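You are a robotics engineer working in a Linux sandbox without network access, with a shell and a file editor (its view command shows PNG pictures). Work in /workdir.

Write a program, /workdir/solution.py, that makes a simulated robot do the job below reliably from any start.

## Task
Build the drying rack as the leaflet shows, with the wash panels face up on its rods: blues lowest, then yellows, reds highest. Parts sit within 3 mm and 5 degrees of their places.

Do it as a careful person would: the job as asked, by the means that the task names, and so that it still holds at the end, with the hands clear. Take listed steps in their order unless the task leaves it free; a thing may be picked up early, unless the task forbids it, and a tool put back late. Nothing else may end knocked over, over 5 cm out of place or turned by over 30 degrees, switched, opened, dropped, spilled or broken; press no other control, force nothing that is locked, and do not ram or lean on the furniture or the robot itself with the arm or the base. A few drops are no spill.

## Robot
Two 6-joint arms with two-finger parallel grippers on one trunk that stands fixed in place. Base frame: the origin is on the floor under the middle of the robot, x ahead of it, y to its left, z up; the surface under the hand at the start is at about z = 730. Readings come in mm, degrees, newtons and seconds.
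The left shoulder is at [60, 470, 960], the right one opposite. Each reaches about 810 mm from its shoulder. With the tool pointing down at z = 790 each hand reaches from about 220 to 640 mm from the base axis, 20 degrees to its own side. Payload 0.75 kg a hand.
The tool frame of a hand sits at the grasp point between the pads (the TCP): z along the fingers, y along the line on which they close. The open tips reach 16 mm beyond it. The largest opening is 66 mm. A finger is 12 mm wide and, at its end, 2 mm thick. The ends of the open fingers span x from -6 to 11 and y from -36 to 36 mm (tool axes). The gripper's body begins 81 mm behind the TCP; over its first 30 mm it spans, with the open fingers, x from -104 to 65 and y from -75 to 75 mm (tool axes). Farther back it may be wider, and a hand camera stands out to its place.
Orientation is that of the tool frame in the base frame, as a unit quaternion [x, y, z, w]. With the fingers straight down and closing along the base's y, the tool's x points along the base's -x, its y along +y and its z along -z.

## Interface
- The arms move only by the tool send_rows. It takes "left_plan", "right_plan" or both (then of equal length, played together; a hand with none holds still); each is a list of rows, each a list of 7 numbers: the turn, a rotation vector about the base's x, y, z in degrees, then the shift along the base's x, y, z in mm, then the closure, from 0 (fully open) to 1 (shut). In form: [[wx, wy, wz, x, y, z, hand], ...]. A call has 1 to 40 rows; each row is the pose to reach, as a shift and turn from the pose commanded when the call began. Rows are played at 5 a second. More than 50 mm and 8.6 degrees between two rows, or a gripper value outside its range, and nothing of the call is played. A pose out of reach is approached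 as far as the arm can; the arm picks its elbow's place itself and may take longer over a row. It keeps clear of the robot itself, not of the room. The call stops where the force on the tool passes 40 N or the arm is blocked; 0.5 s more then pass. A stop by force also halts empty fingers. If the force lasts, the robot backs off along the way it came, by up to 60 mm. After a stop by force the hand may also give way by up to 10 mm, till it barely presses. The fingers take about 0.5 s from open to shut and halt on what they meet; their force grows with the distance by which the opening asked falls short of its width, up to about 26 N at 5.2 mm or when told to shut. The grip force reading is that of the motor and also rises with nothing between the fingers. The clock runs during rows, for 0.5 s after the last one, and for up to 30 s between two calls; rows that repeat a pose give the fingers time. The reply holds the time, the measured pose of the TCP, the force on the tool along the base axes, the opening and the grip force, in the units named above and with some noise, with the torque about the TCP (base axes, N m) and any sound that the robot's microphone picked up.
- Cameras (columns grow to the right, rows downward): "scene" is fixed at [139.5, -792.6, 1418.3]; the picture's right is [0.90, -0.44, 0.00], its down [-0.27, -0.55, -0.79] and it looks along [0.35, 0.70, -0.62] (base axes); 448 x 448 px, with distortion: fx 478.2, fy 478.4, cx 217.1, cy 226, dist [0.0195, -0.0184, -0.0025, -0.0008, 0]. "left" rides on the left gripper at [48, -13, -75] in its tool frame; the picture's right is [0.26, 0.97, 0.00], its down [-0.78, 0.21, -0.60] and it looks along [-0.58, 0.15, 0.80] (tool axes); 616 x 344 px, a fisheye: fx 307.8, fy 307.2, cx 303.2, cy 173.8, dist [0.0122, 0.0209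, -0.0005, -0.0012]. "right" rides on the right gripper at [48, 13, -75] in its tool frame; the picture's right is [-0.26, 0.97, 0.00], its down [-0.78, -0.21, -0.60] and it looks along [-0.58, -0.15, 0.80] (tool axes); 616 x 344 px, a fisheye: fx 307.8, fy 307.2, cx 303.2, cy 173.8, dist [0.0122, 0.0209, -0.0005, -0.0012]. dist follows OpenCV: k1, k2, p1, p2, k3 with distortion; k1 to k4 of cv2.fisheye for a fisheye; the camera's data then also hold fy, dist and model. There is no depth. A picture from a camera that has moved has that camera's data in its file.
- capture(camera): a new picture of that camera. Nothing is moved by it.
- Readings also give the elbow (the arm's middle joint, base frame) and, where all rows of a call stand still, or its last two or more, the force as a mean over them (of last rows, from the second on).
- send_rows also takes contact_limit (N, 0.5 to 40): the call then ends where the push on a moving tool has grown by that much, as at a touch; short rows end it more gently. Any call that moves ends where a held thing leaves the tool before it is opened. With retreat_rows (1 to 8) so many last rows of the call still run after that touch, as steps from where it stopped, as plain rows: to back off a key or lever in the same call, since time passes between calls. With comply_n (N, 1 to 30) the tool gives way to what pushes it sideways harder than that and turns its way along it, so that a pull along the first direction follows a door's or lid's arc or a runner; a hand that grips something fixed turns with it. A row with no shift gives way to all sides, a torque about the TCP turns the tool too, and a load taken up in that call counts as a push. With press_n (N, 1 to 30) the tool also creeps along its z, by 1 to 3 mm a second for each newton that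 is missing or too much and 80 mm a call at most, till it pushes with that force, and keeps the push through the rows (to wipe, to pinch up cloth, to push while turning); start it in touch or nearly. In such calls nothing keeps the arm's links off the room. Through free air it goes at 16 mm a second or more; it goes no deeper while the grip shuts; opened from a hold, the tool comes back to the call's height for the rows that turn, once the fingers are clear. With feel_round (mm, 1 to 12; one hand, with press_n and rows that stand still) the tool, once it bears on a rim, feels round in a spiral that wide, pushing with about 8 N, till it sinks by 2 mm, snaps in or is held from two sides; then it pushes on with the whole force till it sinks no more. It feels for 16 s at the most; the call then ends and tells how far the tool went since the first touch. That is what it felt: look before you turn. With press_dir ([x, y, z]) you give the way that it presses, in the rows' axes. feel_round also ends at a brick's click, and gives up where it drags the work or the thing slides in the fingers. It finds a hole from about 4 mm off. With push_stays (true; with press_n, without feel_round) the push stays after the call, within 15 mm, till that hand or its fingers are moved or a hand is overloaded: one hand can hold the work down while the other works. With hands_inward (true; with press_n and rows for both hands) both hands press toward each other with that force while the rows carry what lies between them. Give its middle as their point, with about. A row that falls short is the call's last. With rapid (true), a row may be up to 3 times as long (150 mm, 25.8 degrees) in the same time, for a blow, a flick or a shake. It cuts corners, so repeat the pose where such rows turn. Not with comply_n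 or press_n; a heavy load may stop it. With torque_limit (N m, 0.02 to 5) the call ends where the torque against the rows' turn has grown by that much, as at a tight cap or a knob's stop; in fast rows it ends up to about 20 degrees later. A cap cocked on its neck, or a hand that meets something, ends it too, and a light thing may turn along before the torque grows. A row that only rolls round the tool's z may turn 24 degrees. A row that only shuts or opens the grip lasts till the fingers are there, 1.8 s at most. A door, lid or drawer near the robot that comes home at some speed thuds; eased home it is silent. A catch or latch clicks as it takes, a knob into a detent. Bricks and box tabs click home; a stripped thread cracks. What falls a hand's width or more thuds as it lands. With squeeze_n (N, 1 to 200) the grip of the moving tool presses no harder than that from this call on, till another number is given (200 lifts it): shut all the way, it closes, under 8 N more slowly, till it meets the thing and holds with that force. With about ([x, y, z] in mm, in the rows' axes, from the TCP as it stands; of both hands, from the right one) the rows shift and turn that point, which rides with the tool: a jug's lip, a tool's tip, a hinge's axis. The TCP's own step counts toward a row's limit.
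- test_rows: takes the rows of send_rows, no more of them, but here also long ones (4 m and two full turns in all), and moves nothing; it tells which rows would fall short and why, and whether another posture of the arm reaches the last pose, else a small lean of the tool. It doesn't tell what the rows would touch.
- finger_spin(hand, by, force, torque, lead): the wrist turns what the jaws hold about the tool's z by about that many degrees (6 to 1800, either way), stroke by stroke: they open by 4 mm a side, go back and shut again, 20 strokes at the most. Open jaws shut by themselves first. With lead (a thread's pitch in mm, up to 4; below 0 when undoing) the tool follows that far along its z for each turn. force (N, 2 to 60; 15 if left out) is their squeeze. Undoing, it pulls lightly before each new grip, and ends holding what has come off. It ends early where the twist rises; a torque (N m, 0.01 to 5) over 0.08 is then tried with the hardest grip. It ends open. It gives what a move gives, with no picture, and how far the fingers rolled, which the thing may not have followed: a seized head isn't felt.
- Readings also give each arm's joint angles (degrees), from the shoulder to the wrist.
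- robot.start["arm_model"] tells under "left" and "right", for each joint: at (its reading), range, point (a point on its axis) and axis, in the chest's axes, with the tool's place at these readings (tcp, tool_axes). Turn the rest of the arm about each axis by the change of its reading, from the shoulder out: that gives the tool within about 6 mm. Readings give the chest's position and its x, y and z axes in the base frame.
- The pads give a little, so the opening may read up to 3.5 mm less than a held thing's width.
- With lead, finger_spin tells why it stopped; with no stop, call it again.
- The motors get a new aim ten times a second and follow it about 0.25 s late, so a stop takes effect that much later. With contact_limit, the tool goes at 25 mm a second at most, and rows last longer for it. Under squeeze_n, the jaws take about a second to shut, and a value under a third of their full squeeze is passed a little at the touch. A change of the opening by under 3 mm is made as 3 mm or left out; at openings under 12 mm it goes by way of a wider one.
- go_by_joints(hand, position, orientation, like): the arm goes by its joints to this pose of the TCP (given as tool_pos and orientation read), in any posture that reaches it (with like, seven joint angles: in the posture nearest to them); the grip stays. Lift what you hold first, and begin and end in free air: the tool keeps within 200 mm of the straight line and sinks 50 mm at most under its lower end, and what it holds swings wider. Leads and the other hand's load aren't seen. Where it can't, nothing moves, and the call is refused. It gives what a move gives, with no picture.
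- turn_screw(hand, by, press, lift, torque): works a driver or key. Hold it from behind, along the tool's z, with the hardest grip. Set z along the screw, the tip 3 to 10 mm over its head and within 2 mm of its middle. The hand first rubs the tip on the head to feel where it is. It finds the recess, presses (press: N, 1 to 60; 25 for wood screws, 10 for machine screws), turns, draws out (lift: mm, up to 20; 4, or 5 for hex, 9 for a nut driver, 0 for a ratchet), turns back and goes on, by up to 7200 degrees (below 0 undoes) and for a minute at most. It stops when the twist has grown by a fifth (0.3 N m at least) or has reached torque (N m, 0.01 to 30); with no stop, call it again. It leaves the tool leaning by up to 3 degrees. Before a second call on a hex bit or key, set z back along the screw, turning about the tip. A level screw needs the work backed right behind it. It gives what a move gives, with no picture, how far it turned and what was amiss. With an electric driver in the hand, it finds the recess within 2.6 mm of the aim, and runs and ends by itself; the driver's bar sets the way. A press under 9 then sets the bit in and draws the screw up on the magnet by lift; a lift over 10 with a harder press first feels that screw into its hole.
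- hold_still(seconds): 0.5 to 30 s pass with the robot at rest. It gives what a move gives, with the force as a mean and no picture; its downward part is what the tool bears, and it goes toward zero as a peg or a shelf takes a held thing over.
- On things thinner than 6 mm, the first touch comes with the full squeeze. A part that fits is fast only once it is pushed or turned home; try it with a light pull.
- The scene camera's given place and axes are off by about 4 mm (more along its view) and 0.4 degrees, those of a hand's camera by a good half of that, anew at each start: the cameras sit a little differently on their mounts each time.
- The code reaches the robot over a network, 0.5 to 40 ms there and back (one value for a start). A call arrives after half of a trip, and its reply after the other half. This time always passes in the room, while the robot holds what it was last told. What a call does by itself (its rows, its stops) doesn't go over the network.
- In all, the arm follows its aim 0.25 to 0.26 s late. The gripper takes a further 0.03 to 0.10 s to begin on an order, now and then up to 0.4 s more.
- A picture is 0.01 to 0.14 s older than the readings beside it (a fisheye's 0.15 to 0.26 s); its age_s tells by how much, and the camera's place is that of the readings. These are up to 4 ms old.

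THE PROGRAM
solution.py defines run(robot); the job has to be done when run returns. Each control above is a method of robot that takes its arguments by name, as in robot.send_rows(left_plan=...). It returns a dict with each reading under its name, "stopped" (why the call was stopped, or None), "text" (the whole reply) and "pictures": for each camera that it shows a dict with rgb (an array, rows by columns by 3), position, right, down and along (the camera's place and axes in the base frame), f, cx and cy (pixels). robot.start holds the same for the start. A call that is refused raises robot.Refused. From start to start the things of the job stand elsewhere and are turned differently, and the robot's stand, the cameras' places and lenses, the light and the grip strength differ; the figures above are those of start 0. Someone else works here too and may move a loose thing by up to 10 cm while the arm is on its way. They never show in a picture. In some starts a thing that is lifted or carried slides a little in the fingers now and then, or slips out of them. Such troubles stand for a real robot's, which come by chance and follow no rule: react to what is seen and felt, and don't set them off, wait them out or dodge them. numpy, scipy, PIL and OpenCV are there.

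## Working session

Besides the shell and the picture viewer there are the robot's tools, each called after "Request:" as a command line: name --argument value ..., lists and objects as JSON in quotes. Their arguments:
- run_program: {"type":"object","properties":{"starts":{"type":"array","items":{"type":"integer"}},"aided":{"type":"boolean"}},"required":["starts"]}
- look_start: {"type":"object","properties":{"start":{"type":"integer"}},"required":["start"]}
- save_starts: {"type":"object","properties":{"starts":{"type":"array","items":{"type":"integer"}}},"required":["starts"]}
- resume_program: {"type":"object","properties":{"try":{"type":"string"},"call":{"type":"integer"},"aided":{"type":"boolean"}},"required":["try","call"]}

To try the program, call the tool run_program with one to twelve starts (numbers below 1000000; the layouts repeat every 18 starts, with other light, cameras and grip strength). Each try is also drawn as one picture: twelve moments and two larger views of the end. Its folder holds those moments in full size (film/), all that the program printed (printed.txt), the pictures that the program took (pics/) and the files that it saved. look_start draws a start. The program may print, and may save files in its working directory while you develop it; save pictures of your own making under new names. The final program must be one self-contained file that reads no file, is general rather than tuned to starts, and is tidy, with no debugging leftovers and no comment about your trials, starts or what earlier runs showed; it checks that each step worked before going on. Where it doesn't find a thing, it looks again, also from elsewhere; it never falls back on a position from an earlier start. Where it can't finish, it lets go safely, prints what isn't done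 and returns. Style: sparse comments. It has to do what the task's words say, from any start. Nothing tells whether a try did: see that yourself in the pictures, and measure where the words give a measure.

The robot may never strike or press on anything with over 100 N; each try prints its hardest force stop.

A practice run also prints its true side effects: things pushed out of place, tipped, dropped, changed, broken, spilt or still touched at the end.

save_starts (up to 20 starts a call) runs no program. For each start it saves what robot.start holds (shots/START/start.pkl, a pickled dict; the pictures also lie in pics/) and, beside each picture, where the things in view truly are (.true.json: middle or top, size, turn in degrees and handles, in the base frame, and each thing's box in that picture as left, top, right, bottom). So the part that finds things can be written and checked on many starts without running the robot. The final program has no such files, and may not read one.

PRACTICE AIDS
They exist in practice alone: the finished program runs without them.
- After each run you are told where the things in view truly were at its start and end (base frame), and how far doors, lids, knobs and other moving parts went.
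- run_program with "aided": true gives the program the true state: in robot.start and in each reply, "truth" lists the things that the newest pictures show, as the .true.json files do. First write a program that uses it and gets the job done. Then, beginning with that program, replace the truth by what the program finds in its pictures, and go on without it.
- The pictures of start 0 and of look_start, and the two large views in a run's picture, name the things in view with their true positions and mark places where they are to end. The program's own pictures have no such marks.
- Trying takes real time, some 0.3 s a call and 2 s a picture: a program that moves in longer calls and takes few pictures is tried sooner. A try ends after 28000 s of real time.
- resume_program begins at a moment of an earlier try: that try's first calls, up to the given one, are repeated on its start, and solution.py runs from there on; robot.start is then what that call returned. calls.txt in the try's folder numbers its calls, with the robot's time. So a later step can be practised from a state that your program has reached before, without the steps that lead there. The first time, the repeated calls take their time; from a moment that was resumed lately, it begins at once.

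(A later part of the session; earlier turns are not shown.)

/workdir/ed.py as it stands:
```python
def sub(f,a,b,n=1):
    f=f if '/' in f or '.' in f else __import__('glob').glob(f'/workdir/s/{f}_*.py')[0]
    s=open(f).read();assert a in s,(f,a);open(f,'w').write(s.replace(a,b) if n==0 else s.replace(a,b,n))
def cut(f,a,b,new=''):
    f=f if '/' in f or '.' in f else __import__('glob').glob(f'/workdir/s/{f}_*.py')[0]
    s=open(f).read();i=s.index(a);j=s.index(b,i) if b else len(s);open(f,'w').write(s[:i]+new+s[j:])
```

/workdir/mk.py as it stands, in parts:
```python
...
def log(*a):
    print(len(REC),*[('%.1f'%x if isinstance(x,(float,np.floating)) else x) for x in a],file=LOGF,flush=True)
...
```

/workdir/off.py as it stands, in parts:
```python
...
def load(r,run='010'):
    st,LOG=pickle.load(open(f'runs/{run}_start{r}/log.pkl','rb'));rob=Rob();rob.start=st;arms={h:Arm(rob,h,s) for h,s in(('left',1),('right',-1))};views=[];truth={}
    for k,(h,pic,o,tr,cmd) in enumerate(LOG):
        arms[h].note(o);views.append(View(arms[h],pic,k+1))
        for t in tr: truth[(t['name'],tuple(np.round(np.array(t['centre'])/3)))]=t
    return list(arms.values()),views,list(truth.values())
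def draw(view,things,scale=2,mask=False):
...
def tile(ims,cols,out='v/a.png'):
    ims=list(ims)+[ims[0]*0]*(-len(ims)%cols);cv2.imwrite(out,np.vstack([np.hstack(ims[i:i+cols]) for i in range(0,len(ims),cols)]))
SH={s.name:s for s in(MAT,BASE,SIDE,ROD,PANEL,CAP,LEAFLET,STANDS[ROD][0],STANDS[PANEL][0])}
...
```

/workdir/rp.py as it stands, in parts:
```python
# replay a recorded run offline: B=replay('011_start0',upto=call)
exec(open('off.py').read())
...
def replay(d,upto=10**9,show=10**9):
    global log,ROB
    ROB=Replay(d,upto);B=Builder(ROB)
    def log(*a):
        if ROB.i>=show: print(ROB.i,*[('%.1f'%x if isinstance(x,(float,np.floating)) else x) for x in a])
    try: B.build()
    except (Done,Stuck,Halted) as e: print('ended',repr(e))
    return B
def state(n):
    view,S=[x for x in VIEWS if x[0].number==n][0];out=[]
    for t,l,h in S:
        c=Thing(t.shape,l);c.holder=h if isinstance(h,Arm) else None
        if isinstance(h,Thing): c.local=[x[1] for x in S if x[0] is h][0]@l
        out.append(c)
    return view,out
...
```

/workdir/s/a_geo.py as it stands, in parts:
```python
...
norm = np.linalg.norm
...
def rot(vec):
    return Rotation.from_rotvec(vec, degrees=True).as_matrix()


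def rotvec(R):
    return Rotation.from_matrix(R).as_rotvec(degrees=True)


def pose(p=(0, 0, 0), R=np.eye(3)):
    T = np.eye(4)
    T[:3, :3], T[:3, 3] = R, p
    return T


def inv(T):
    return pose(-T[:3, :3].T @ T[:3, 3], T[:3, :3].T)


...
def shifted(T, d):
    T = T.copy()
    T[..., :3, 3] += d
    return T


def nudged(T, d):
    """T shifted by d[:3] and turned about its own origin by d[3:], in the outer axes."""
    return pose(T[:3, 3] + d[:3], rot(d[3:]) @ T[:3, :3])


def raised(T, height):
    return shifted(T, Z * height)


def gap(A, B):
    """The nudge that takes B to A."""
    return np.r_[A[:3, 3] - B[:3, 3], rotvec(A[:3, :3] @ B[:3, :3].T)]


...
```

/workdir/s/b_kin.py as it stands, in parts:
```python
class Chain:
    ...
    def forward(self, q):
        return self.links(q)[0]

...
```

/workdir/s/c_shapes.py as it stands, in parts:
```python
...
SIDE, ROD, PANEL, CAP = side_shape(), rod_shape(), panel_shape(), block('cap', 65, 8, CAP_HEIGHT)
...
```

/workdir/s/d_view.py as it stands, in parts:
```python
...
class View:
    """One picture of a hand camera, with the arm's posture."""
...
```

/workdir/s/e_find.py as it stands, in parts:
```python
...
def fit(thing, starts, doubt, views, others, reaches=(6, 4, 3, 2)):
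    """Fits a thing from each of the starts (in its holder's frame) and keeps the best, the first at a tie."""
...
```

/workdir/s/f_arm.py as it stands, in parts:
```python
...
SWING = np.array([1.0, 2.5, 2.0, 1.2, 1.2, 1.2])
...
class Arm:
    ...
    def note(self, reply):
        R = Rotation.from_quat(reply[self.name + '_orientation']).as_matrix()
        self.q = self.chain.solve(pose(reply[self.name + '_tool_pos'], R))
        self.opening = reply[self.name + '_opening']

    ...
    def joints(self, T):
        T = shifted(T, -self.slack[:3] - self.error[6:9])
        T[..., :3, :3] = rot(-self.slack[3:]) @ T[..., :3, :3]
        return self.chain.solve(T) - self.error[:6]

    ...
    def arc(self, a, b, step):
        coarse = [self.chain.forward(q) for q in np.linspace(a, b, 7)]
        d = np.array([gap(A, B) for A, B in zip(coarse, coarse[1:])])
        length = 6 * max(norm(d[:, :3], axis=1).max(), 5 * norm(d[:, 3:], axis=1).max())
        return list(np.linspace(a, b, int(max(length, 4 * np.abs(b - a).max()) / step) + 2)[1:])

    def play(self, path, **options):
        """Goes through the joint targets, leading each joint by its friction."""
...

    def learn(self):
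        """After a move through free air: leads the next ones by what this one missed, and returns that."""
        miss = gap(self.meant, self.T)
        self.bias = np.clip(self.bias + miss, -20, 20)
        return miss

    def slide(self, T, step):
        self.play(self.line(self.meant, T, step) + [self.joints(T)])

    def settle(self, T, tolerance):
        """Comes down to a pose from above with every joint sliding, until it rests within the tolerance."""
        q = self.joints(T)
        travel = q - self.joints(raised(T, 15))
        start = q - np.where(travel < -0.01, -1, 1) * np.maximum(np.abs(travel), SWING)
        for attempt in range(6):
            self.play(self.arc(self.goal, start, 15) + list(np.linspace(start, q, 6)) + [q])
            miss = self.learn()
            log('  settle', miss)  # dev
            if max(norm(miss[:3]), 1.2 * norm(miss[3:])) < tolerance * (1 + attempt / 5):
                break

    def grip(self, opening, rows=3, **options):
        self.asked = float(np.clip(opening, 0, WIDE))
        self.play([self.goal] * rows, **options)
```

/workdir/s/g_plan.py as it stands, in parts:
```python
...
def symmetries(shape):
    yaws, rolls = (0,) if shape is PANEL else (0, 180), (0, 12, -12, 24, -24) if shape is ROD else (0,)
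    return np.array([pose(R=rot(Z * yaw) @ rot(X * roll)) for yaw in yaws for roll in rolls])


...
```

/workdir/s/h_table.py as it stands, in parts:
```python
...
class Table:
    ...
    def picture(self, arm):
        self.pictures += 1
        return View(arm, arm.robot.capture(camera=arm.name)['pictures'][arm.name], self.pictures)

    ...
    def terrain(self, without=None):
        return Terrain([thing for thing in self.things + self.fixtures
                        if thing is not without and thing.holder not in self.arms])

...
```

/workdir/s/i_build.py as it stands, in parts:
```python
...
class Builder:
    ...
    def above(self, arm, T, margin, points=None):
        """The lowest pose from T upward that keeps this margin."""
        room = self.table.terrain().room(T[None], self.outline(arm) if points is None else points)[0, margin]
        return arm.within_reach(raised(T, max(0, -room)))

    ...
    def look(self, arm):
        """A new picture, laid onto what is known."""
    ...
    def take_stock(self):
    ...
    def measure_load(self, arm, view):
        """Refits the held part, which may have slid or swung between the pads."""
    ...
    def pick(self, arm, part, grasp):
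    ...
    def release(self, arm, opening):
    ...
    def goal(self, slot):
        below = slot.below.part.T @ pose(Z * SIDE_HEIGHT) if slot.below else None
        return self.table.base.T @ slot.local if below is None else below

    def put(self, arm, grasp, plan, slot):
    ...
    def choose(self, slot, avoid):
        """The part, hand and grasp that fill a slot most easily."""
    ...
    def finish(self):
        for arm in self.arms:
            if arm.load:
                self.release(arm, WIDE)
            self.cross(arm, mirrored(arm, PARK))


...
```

View /workdir/v/a.png

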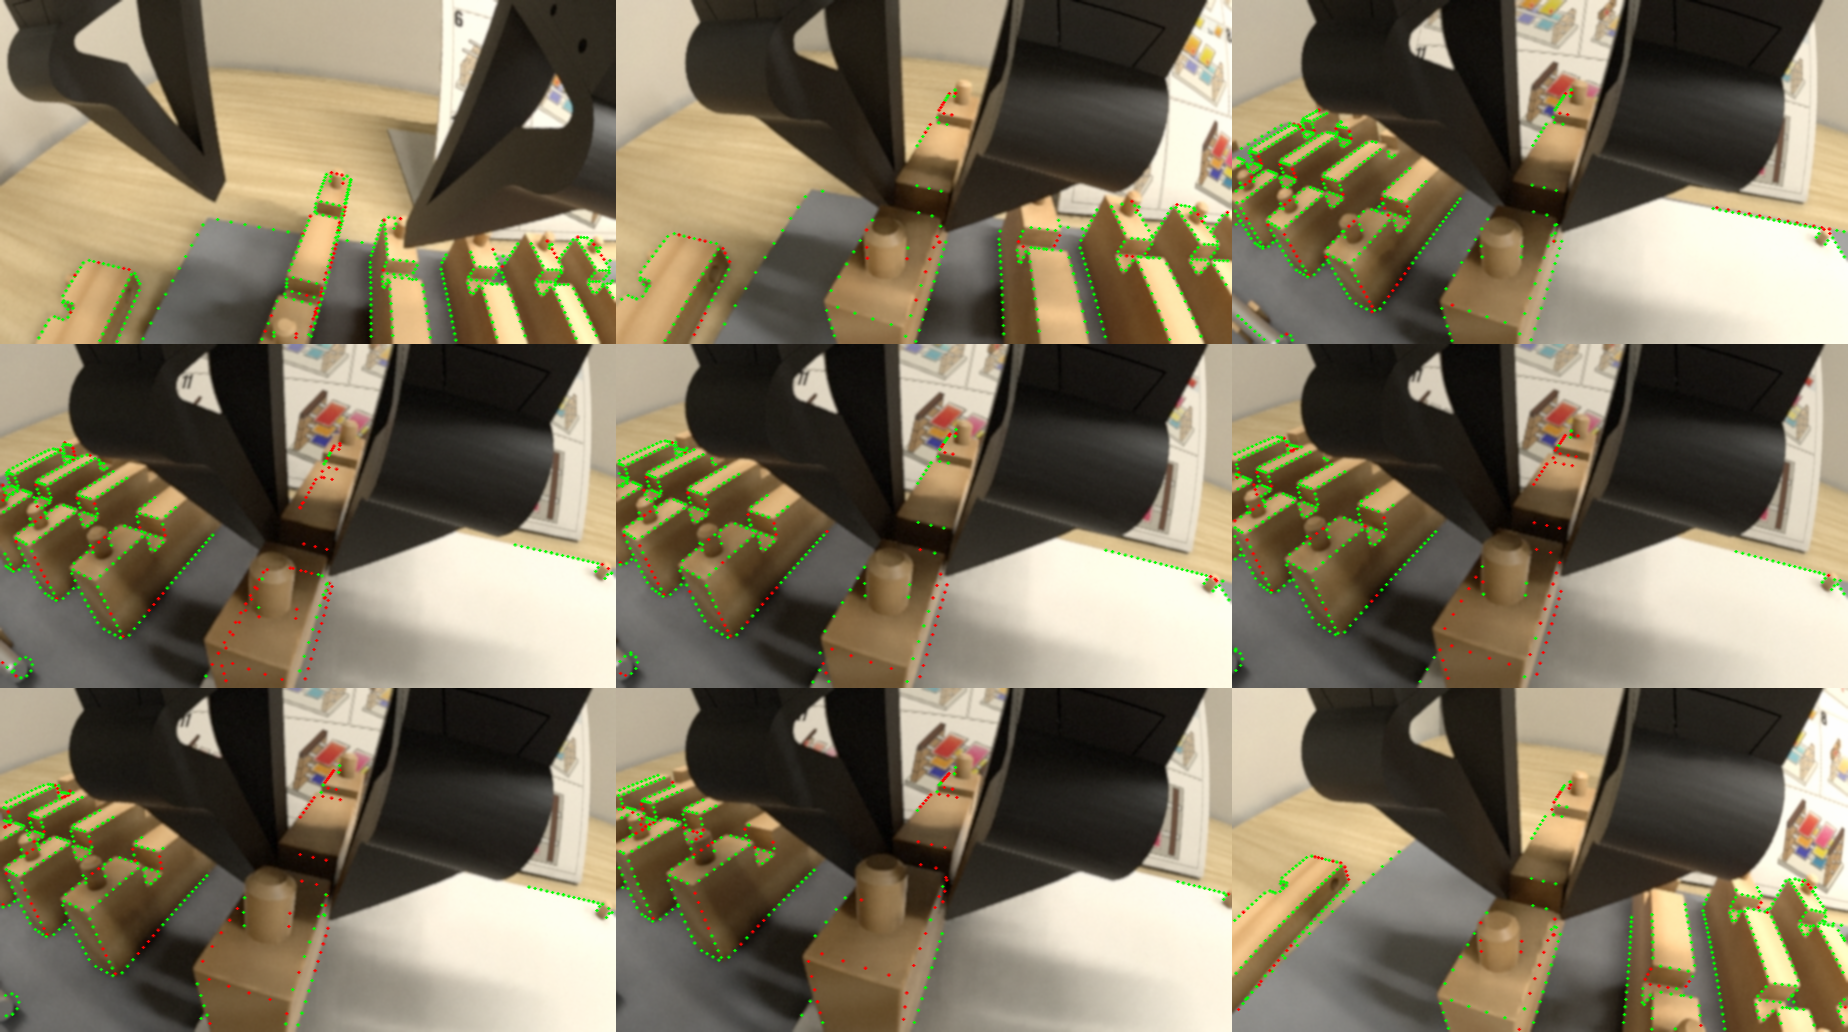

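```bash
cd /workdir && export OMP_NUM_THREADS=1 && cat >> rp.py <<'EOF'
class _P(pickle.Pickler):
    def persistent_id(s,o): return ('S',o.name) if isinstance(o,Shape) else ('R','') if isinstance(o,Replay) else None
class _U(pickle.Unpickler):
    def persistent_load(s,p): return SH[p[1]] if p[0]=='S' else None
def keep(o,f): _P(open(f,'wb')).dump(o)
def back(f): return _U(open(f,'rb')).load()
EOF
cat > t16.py <<'EOF'
exec(open('rp.py').read())
B=replay('011_start0')
keep(VIEWS,'v/views011.pkl')
EOF
python t16.py; cat > t17.py <<'EOF'
exec(open('rp.py').read())
VIEWS=back('v/views011.pkl')
v,th=state(27);base=[t for t in th if t.holder][0].local
ims=[]
for n in (27,28,29,35):
    v,th=state(n);p=[t for t in th if t.holder][0]
    sh=fit(p,[base if n<35 else p.local],HELD,[v],th,(6,4,3,2));print(n,sh*100,gap(p.local,base))
    ims.append(draw(v,[p],3)[200:,560:1260])
tile(ims,2)
EOF
python t17.py
```

```text
skip call 73
ended Halted('stopped in row 6 (left hand): the held thing left the tool; the commanded pose is now the measured one')
27 [95.5 90.6] [-0.   0.   0.5  0.1 -0.1  0. ]
28 [16.7 29. ] [-0.7  0.2  1.5 -0.2 -0.8 -0.1]
29 [65.9 90.6] [ 0.4 -0.  -3.  -0.6  0.4  0.3]
35 [97.4 94.1] [  0.3   0.4 -10.6  -1.1   1.3  -0.1]
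```

View /workdir/v/a.png

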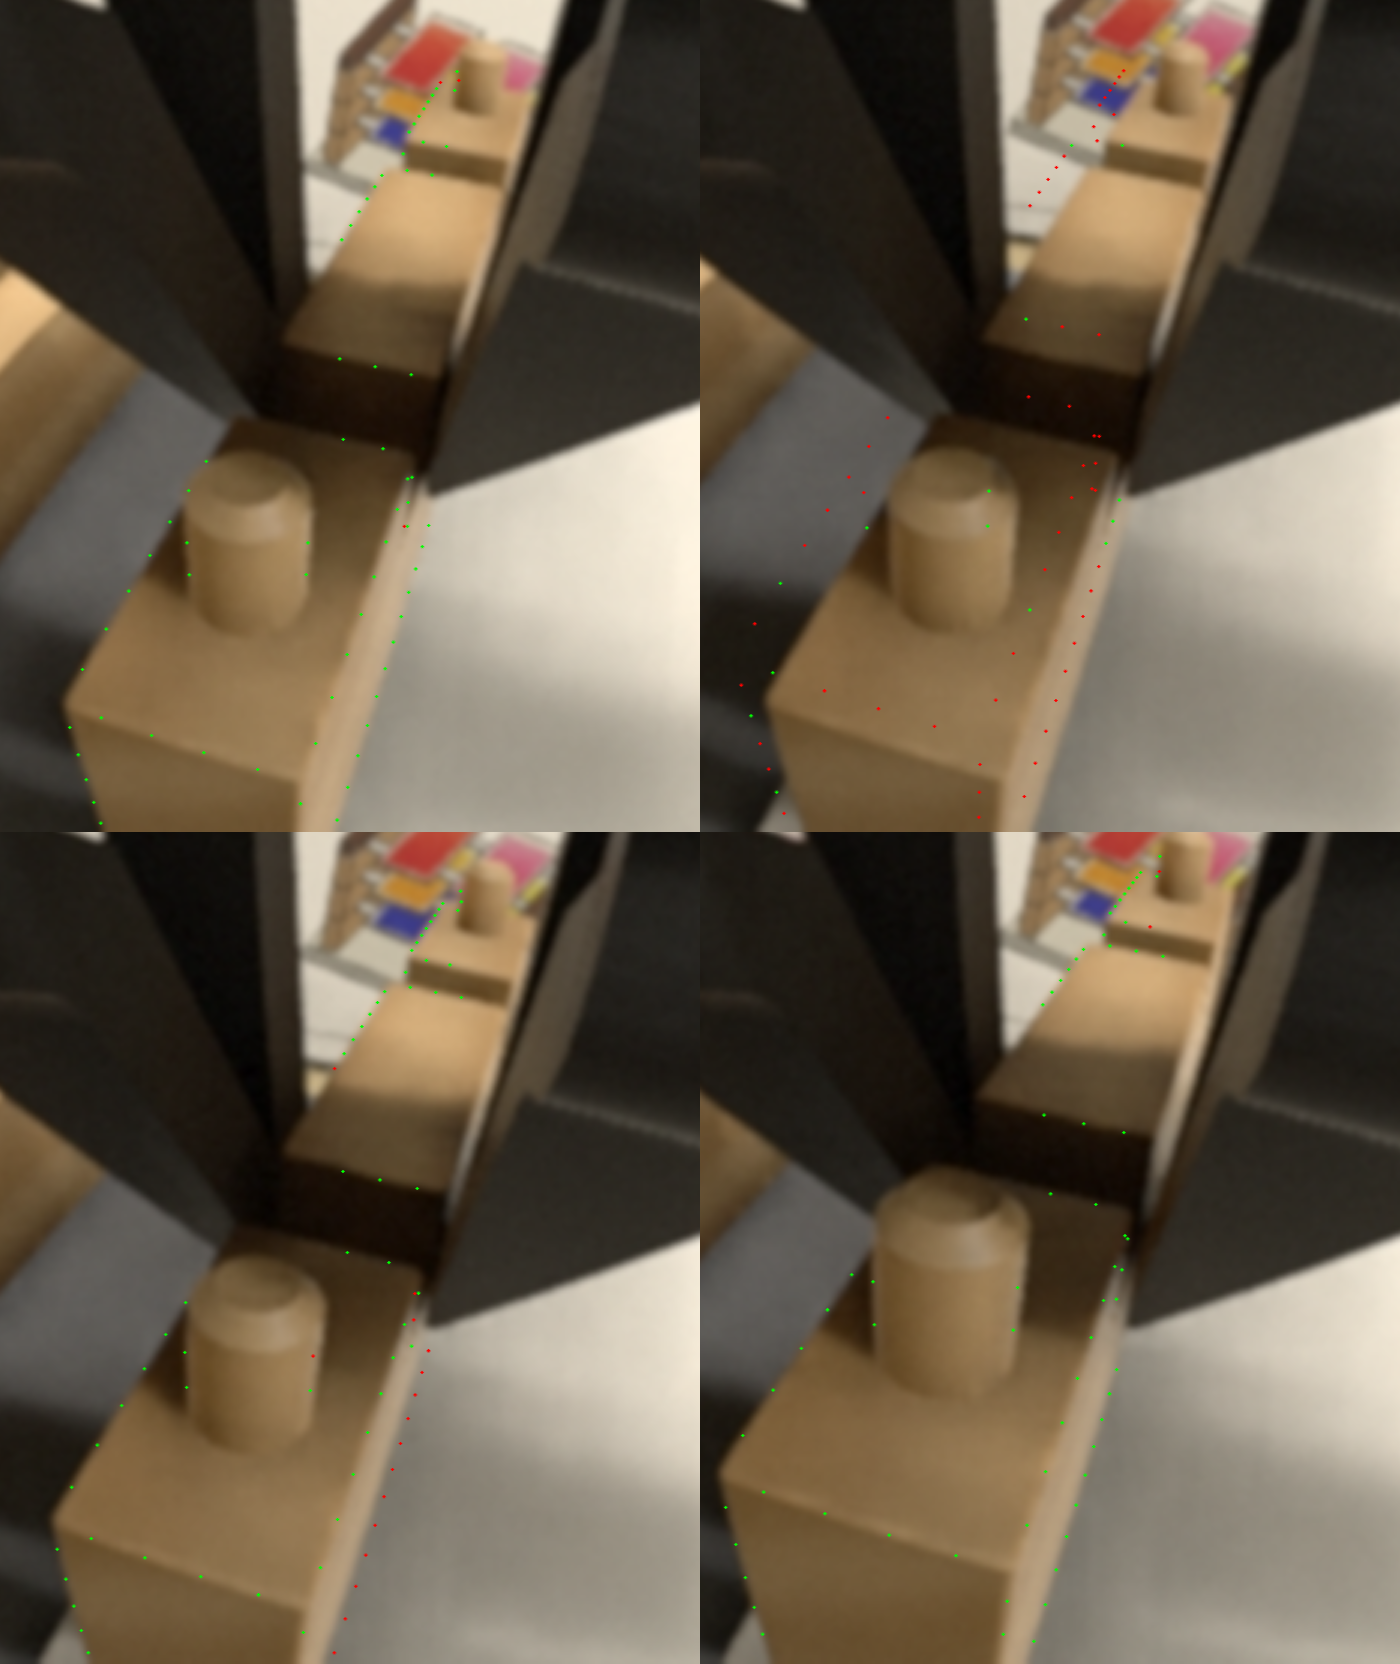

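```bash
cd /workdir && export OMP_NUM_THREADS=1 && python - <<'EOF'
import pickle
st,rec=pickle.load(open('runs/011_start0/rec.pkl','rb'))
print(rec[63][0],list(rec[63][2].keys()));print(rec[132][2]['text'][:1500])
from ed import *
sub('h','''        return View(arm, arm.robot.capture(camera=arm.name)['pictures'][arm.name], self.pictures)''','''        reply = arm.robot.capture(camera=arm.name)
        arm.note(reply)
        return View(arm, reply['pictures'][arm.name], self.pictures)''')
EOF
```

```text
capture ['stopped', 'text', 'taken', 'pictures']
time_s: 261.4
left_tool_pos: [514.8, 245.4, 867.4]
left_orientation: [0.042, 0.987, -0.008, 0.155]
left_force: [0.6, -1.1, 0.7]
left_wrist_torque: [0.02, 0.0, 0.04]
left_opening: 0.0
left_grip_force: 20.5
left_joint angles: [29.0, 26.6, 0.0, 92.1, -9.9, 45.3, 30.0]
left_elbow: [224.1, 379.0, 1202.1]
right_tool_pos: [297.6, -338.6, 977.0]
right_orientation: [-0.013, 0.999, -0.029, 0.019]
right_force: [0.0, 0.1, 0.0]
right_wrist_torque: [-0.01, -0.01, -0.03]
right_opening: 66.0
right_grip_force: 0.1
right_joint angles: [31.8, -14.2, 0.0, 121.4, -4.1, 72.7, 31.5]
right_elbow: [47.0, -478.1, 1265.0]
left joints allow a turn about the tool's z of: [200.0, -140.0]
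chest position: [0.1, 0.1, 959.9]
chest axes: [[1.0, 0.0, 0.0], [0.0, 1.0, 0.0], [0.0, 0.0, 1.0]]
stopped in row 6 (left hand): the held thing left the tool; the commanded pose is now the measured one
```

```bash
cd /workdir && export OMP_NUM_THREADS=1 && python - <<'EOF'
exec(open('off.py').read())
np.set_printoptions(precision=2,suppress=True,linewidth=220)
st,rec=pickle.load(open('runs/011_start0/rec.pkl','rb'))
print(rec[63][2]);print(rec[62][2]['left_orientation'],rec[62][2]['left_tool_pos'])
def cam(p): return pose(p['position'],rot(rotvec(np.stack([p['right'],p['down'],p['along']],1))))
def tool(o,h): return pose(o[h+'_tool_pos'],Rotation.from_quat(o[h+'_orientation']).as_matrix())
M0={h:inv(tool(st,h))@cam(st['pictures'][h]) for h in('left','right')}
G=[]
for i,(n,k,o) in enumerate(rec):
    if n=='capture':
        h=k['camera'];G.append(gap(inv(tool(last,h))@cam(o['pictures'][h]),M0[h]))
        if h=='left' and i>50: print(i,G[-1],o['pictures'][h].get('age_s'))
    else: last=o
EOF
```

```text
{'stopped': None, 'text': 'taken', 'taken': '', 'pictures': {'left': {'position': array([476.2, 313.1, 857. ]), 'right': array([-0.15,  0.98, -0.11]), 'down': array([0.56, 0.18, 0.81]), 'along': array([ 0.82,  0.06, -0.58]), 'f': 307.8, 'cx': 303.2, 'cy': 173.8, 'fy': 307.2, 'dist': array([ 0.01,  0.02, -0.  , -0.  ]), 'model': 'fisheye', 'age_s': 0.22}}}
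[0.043, 0.985, -0.02, 0.164] [546.0, 317.8, 801.4]
52 [-0.1   0.46  0.12 -0.07  0.04  0.01] 0.212
63 [-0.05  0.18  0.13 -0.07  0.05  0.01] 0.22
65 [ 0.09  0.11  0.36 -0.11  0.1  -0.03] 0.208
73 [ 0.25 -0.11  0.4  -0.14 -0.02 -0.03] 0.218
75 [ 0.1   0.16  0.45 -0.    0.   -0.04] 0.21
79 [ 0.09  0.32  0.21 -0.11  0.02  0.05] 0.222
87 [ 0.14  0.16  0.35 -0.1  -0.   -0.01] 0.222
89 [-0.01  0.43 -0.19 -0.02  0.1  -0.03] 0.218
93 [-0.11 -0.09 -0.08 -0.04 -0.07 -0.06] 0.208
101 [ 0.02  0.11  0.08 -0.03  0.07 -0.09] 0.221
103 [-0.09  0.22  0.17 -0.02  0.1  -0.02] 0.217
107 [ 0.41  0.14  0.13 -0.03  0.05 -0.06] 0.205
115 [ 0.17 -0.05  0.12 -0.12  0.03  0.02] 0.229
117 [ 0.24  0.2   0.26 -0.09 -0.03 -0.01] 0.201
122 [ 0.11  0.03  0.06  0.04  0.03 -0.02] 0.208
124 [ 0.52 -0.05  0.01 -0.04 -0.02 -0.03] 0.224
131 [ 0.3   0.02  0.35 -0.07  0.02  0.  ] 0.208
```

```bash
cd /workdir && export OMP_NUM_THREADS=1 && python - <<'EOF'
from ed import *
sub('h','''        reply = arm.robot.capture(camera=arm.name)
        arm.note(reply)
        return View(arm, reply['pictures'][arm.name], self.pictures)''','''        return View(arm, arm.robot.capture(camera=arm.name)['pictures'][arm.name], self.pictures)''')
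cut('f','    def learn','    def slide','''    def learn(self, share=1.0):
        """After a move through free air: leads the next ones by what this one missed, and returns that."""
        miss = gap(self.meant, self.T)
        self.bias = np.clip(self.bias + share * miss, -25, 25)
        return miss

''')
cut('f','    def settle','    def grip','''    def settle(self, T, tolerance):
        """Comes down to a pose with every joint sliding, again and again until they happen to stick close to it."""
        q = self.joints(T)
        travel = q - self.joints(raised(T, 15))
        start = q - np.where(travel < -0.01, -1, 1) * np.maximum(np.abs(travel), SWING)
        for attempt in range(10):
            self.play(self.arc(self.goal, start, 15) + list(np.linspace(start, q, 7)) + [q] * 2)
            miss = self.learn(1 / min(attempt + 1, 3))
            log('  settle', miss)  # dev
            if norm(miss * [1, 1, 0.35, 0.5, 0.5, 1]) < tolerance * (1 + attempt / 8):
                break

''')
EOF
cat > x4.py <<'EOF'
def _run(robot):
    B=Builder(robot);B.take_stock();slot=B.slots[0]
    plan,arm,part,grasp=B.choose(slot,[])
    assert B.pick(arm,part,grasp)
    B.measure_load(arm,B.look(arm))
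    T,final=plan.put(arm,grasp,part.local,B.table.terrain());log('final',final)
    for k,(off,press,feel) in enumerate([((0,0),6,3),((2,0),6,3),((0,2),6,3),((-2,-1),6,3),((2,0),3,0),((-2,0),3,0),((0,-2),3,0),((0,0),3,0),((2,2),8,5),((-2,2),3,3),((1,0),3,0),((0,1),3,0),((0,0),6,2)]):
        B.travel(arm,B.above(arm,raised(T@inv(part.local),25),-1))
        B.measure_load(arm,B.look(arm))
        T=min(B.goal(slot)@symmetries(SIDE),key=lambda P:norm(gap(P,T)));tool=T@inv(part.local)
        arm.settle(shifted(tool,[*off,13]),0.8)
        log('TRIAL',off,press,feel,'start',gap(arm.T,tool))
        t0=REC[-1][2]['time_s'];before=arm.chain.forward(arm.q)
        o=robot.send_rows(**{arm.name+'_plan':[[0,0,0,0,0,0,1]]*(5 if feel else 20)},press_n=press,press_dir=[0,0,-1],**({'feel_round':feel} if feel else {}))
        arm.note(o);log('   END',gap(arm.T,tool),'t',o['time_s']-t0,'F',o[arm.name+'_force'],'|',o['text'].split('1.0]]')[-1].strip())
        arm.goal,arm.way,arm.aim=arm.q,np.zeros(6),nudged(arm.chain.forward(arm.q),arm.bias)
        B.measure_load(arm,B.look(arm));log('   PART',gap(part.T,T))
        if k==12: break
        arm.slide(raised(arm.meant,25),4);log('   up miss',gap(arm.meant,arm.T),'bias',arm.bias)
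    B.release(arm,38);B.finish()
EOF
python mk.py dev "$(cat x4.py)"
```

```text
1351 lines
```

Request:
run_program --starts '[0,6]'

```text
start 0: the program ran to its end; ended at 135 s after 58 calls; force stops 0; side effects: none; picture: runs/015_start0/film.png
truly, at the start (base frame, mm): notched side middle [525.0, 120.0, 765.0], turned -90.0 degrees; rack rod middle [300.0, 240.0, 754.0], turned -90.0 degrees; ultramarine wash panel middle [364.0, -330.0, 753.0], turned -90.0 degrees; notched side middle [525.0, 168.0, 765.0], turned -90.0 degrees; rack rod middle [340.0, 240.0, 754.0], turned -90.0 degrees; phthalo blue wash panel middle [516.0, -245.0, 753.0], turned -90.0 degrees; notched side middle [525.0, 216.0, 765.0], turned -90.0 degrees; rack rod middle [380.0, 240.0, 754.0], turned -90.0 degrees; gamboge wash panel middle [364.0, -415.0, 753.0], turned -90.0 degrees; notched side middle [525.0, 264.0, 765.0], turned -90.0 degrees; rack rod middle [420.0, 240.0, 754.0], turned -90.0 degrees; lemon yellow wash panel middle [516.0, -330.0, 753.0], turned -90.0 degrees; notched side middle [562.0, 307.0, 765.0], turned 83.0 degrees; rack rod middle [300.0, -45.0, 754.0], turned -90.0 degrees; scarlet wash panel middle [516.0, -415.0, 753.0], turned -90.0 degrees; notched side middle [477.0, 426.0, 738.0], turned 6.0 degrees
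truly, at the end (base frame, mm): notched side middle [525.0, 120.0, 765.0], turned -90.0 degrees; rack rod middle [300.0, 240.0, 754.0], turned -90.0 degrees; ultramarine wash panel middle [364.0, -330.0, 753.0], turned -90.0 degrees; notched side middle [525.0, 168.0, 765.0], turned -90.0 degrees; rack rod middle [340.0, 240.0, 754.0], turned -90.0 degrees; phthalo blue wash panel middle [516.0, -245.0, 753.0], turned -90.0 degrees; notched side middle [525.0, 216.0, 765.0], turned -90.0 degrees; rack rod middle [380.0, 240.0, 754.0], turned -90.0 degrees; gamboge wash panel middle [364.0, -415.0, 753.0], turned -90.0 degrees; notched side middle [525.0, 264.0, 765.0], turned -90.0 degrees; rack rod middle [420.0, 240.0, 754.0], turned -90.0 degrees; lemon yellow wash panel middle [516.0, -330.0, 753.0], turned -90.0 degrees; notched side middle [559.0, 309.0, 765.0], turned 83.0 degrees; rack rod middle [300.0, -45.0, 754.0], turned -90.0 degrees; scarlet wash panel middle [516.0, -415.0, 753.0], turned -90.0 degrees; notched side middle [477.0, 426.0, 738.0], turned 6.0 degrees
f.meant, T, step) + [self.joints(T)])
    ~~~~~~~~~^^^^^^^^^^^^^^^^^^^^^^^^^^^^^^^^^^^^^^^^^^^^^^^^^^^
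  File "solution.py", line 679, in play
    raise Halted(reply['stopped'])
<run_path>.Halted: stopped in row 5 (left hand): the held thing left the tool; the commanded pose is now the measured one

start 6: the program ran to its end; ended at 139 s after 62 calls; force stops 0; side effects: none; picture: runs/015_start6/film.png
truly, at the start (base frame, mm): notched side middle [575.0, 170.0, 765.0], turned -90.0 degrees; rack rod middle [350.0, 290.0, 754.0], turned -90.0 degrees; ultramarine wash panel middle [414.0, -280.0, 753.0], turned -90.0 degrees; notched side middle [575.0, 218.0, 765.0], turned -90.0 degrees; rack rod middle [390.0, 290.0, 754.0], turned -90.0 degrees; phthalo blue wash panel middle [566.0, -195.0, 753.0], turned -90.0 degrees; notched side middle [575.0, 266.0, 765.0], turned -90.0 degrees; rack rod middle [430.0, 290.0, 754.0], turned -90.0 degrees; gamboge wash panel middle [414.0, -365.0, 753.0], turned -90.0 degrees; notched side middle [575.0, 314.0, 765.0], turned -90.0 degrees; rack rod middle [470.0, 290.0, 754.0], turned -90.0 degrees; lemon yellow wash panel middle [566.0, -280.0, 753.0], turned -90.0 degrees; notched side middle [575.0, 362.0, 765.0], turned -90.0 degrees; rack rod middle [350.0, 5.0, 754.0], turned -90.0 degrees; scarlet wash panel middle [566.0, -365.0, 753.0], turned -90.0 degrees; notched side middle [575.0, 410.0, 765.0], turned -90.0 degrees
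truly, at the end (base frame, mm): notched side middle [575.0, 170.0, 765.0], turned -90.0 degrees; rack rod middle [350.0, 290.0, 754.0], turned -90.0 degrees; ultramarine wash panel middle [414.0, -280.0, 753.0], turned -90.0 degrees; notched side middle [575.0, 218.0, 765.0], turned -90.0 degrees; rack rod middle [390.0, 290.0, 754.0], turned -90.0 degrees; phthalo blue wash panel middle [566.0, -195.0, 753.0], turned -90.0 degrees; notched side middle [575.0, 266.0, 765.0], turned -90.0 degrees; rack rod middle [430.0, 290.0, 754.0], turned -90.0 degrees; gamboge wash panel middle [414.0, -365.0, 753.0], turned -90.0 degrees; notched side middle [575.0, 314.0, 765.0], turned -90.0 degrees; rack rod middle [470.0, 290.0, 754.0], turned -90.0 degrees; lemon yellow wash panel middle [566.0, -280.0, 753.0], turned -90.0 degrees; notched side middle [575.0, 362.0, 765.0], turned -90.0 degrees; rack rod middle [350.0, 5.0, 754.0], turned -90.0 degrees; scarlet wash panel middle [566.0, -365.0, 753.0], turned -90.0 degrees; notched side middle [555.0, 95.0, 783.0], turned -90.0 degrees
.joints(T)] * 2)
    ~~~~~~~~^^^^^^^^^^^^^^^^^^^^^^^^^^^^^^^^^^^^^^^^^^^^^^^^^^^^^^^^^^^^^^^^^^^^^^^^
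  File "solution.py", line 679, in play
    raise Halted(reply['stopped'])
<run_path>.Halted: stopped in row 20 (left hand): the held thing left the tool; the commanded pose is now the measured one
```

```bash
cd /workdir && for s in 0 6; do grep -v -E "found|panel" runs/015_start$s/log.txt | head -30 | cut -c1-200; done; python - <<'EOF'
import pickle,numpy as np
np.set_printoptions(precision=1,suppress=True,linewidth=220)
for s in(0,6):
    st,rec=pickle.load(open(f'runs/015_start{s}/rec.pkl','rb'))
    for i,(n,k,o) in list(enumerate(rec))[-7:]:
        if n!='capture': print(s,i+1,len(k['left_plan']),np.array(k['left_plan'][0]),np.array(k['left_plan'][-1]),o['left_tool_pos'],o['left_opening'],o['left_grip_force'],o['left_force'],o['time_s'],{a:b for a,b in k.items() if a!='left_plan'})
EOF
```

```text
50 calibrate [76.7 86.6]
50 plan the left side, 18 mm up 7.5 left from [565.3 309.9 760. ] grasp [-14.    0.   35.1   0.  -22.    0. ] 38
53   look 25 [ 0.5  0.1  0.8  0.  -0.1 -0. ] [0. 0. 0.]
53   seen side [75.3 77. ] [79. 59.] [ 0.1  0.1 -0.1 -0.   0.1 -0.1]
55   settle [-0.6  0.9  0.3  0.  -0.  -0.4]
56   down [ 1.2 -0.3  1.2 -0.3 -0.3  0.3]
57   gripped 14.9 [ 0.7 -0.2  1.3 -0.3 -0.   0.2]
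58 STOPPED stopped in row 5 (left hand): the held thing left the tool; the commanded pose is now the measured one
58 Traceback (most recent call last):
  File "solution.py", line 1329, in run
    try: _run(_Rec(robot))
         ~~~~^^^^^^^^^^^^^
  File "solution.py", line 1335, in _run
    assert B.pick(arm,part,grasp)
           ~~~~~~^^^^^^^^^^^^^^^^
  File "solution.py", line 1195, in pick
    arm.slide(arm.within_reach(raised(arm.T, 30)), 8)
    ~~~~~~~~~^^^^^^^^^^^^^^^^^^^^^^^^^^^^^^^^^^^^^^^^
  File "solution.py", line 688, in slide
    self.play(self.line(self.meant, T, step) + [self.joints(T)])
    ~~~~~~~~~^^^^^^^^^^^^^^^^^^^^^^^^^^^^^^^^^^^^^^^^^^^^^^^^^^^
  File "solution.py", line 679, in play
    raise Halted(reply['stopped'])
<run_path>.Halted: stopped in row 5 (left hand): the held thing left the tool; the commanded pose is now the measured one

58 cpu 38.0
50 calibrate [93.2 88.8]
50 plan the left side, 18 mm up 7.5 left from [580.4 410.1 760. ] grasp [-14.    0.   35.1   0.  -22.    0. ] 38
53   look 25 [ 0.3 -0.3 -0.1  0.   0.1  0. ] [0. 0. 0.]
53   seen side [74.  78.9] [75. 55.] [-0.3 -0.  -0.   0.1  0.1  0.3]
55   settle [-0.3  3.2 -0.1  0.   0.   0.3]
56   settle [ 0.  -1.8 -1.8  0.1 -0.2 -0. ]
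57   settle [ 0.1 -0.9  1.2 -0.   0.  -0. ]
58   down [ 0.2 -1.  -0.4 -0.   0.   0.3]
59   gripped 15.0 [ 0.2 -1.  -0.2 -0.   0.   0.2]
61   look 26 [ 0.1 -0.3  0.3  0.1  0.1  0.1] [0. 0. 0.]
61   in hand [86.4 73.5] [42. 32.] [ 0.6  0.3 -0.5  0.1  0.5  0.3]
61 final True
62 STOPPED stopped in row 20 (left hand): the held thing left the tool; the commanded pose is now the measured one
62 Traceback (most recent call last):
  File "solution.py", line 1329, in run
    try: _run(_Rec(robot))
         ~~~~^^^^^^^^^^^^^
  File "solution.py", line 1339, in _run
    B.travel(arm,B.above(arm,raised(T@inv(part.local),25),-1))
    ~~~~~~~~^^^^^^^^^^^^^^^^^^^^^^^^^^^^^^^^^^^^^^^^^^^^^^^^^^
  File "solution.py", line 1052, in travel
    self.cross(arm, T)
    ~~~~~~~~~~^^^^^^^^
  File "solution.py", line 1064, in cross
    arm.play(up + arm.arc(arm.joints(a), path[-1], 30) + down + [arm.joints(T)] * 2)
    ~~~~~~~~^^^^^^^^^^^^^^^^^^^^^^^^^^^^^^^^^^^^^^^^^^^^^^^^^^^^^^^^^^^^^^^^^^^^^^^^
  File "solution.py", line 679, in play
    raise Halted(reply['stopped'])
<run_path>.Halted: stopped in row 20 (left hand): the held thing left the tool; the commanded pose is now the measured one

0 52 18 [-1.   0.4 -0.2 29.8 -8.6 -3.9  0. ] [  -2.4  -16.8   -4.9  236.7  -12.1 -142.7    0. ] [535.2, 317.6, 832.2] 66.0 0.1 [0.9, -0.2, 1.4] 125.7 {}
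0 54 6 [-0.5 -1.   0.2 16.7 -3.9 12.3  0.4] [ -0.2  -0.6   0.5  12.7  -1.4 -16.6   0.4] [546.9, 316.4, 817.2] 38.0 0.0 [0.9, 1.1, 1.7] 127.6 {}
0 55 11 [ -1.1  -3.   -1.2  12.  -14.8  20.9   0.4] [  0.2  -0.2   0.1   1.2   0.  -16.6   0.4] [548.9, 315.6, 800.2] 38.0 0.1 [0.3, -0.5, 0.4] 130.3 {}
0 56 6 [ 0.1 -0.  -0.3 -0.6  1.  -4.5  0.4] [  0.2  -0.1  -0.2  -0.7   1.5 -24.    0.4] [547.3, 317.3, 775.0] 38.0 0.0 [-0.2, 0.4, 0.7] 132.0 {}
0 57 5 [0. 0. 0. 0. 0. 0. 1.] [0. 0. 0. 0. 0. 0. 1.] [547.8, 317.3, 774.9] 14.9 25.8 [-1.2, -0.8, 4.1] 133.7 {'squeeze_n': 200}
0 58 5 [-0.3 -0.6 -0.6  0.4 -5.4 16.4  1. ] [-0.5 -1.4 -0.9  5.  -7.6 42.6  1. ] [546.8, 317.8, 800.6] 0.0 20.6 [-0.4, 0.9, -1.6] 135.2 {}
6 56 12 [-0.5 -2.3 -0.6 10.6 -6.6 23.7  0.4] [ 0.   0.   0.3 -0.3  3.2 -0.1  0.4] [560.7, 415.5, 801.9] 38.1 0.0 [0.6, -0.3, 0.6] 125.5 {}
6 57 12 [ -0.5  -2.4  -1.   10.9 -10.7  22.9   0.4] [ 0.  -0.1 -0.   0.  -0.9 -0.9  0.4] [560.6, 414.7, 798.9] 38.1 0.0 [0.1, 0.0, 0.1] 128.4 {}
6 58 6 [ 0.   0.   0.  -0.  -0.2 -4.5  0.4] [  0.1  -0.    0.1  -0.3   0.  -23.8   0.4] [560.5, 415.1, 776.1] 38.1 0.0 [0.4, 0.1, 1.0] 130.1 {}
6 59 5 [0. 0. 0. 0. 0. 0. 1.] [0. 0. 0. 0. 0. 0. 1.] [560.5, 415.1, 775.9] 15.0 33.3 [0.3, 0.1, 3.8] 131.8 {'squeeze_n': 200}
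6 60 5 [-0.3 -1.6 -0.1  8.2 -1.2 21.2  1. ] [-0.4 -1.6 -0.3  7.8 -0.8 43.8  1. ] [559.7, 415.4, 800.3] 15.0 33.1 [0.5, -0.4, -1.2] 133.3 {}
6 62 20 [-0.1  0.  -0.1 -0.3 -0.3 22.3  1. ] [   1.6    0.8   -0.5  -24.6 -314.4   -1.     1. ] [545.0, 102.2, 817.6] 0.0 25.7 [-0.2, -0.7, 0.5] 138.6 {}
```

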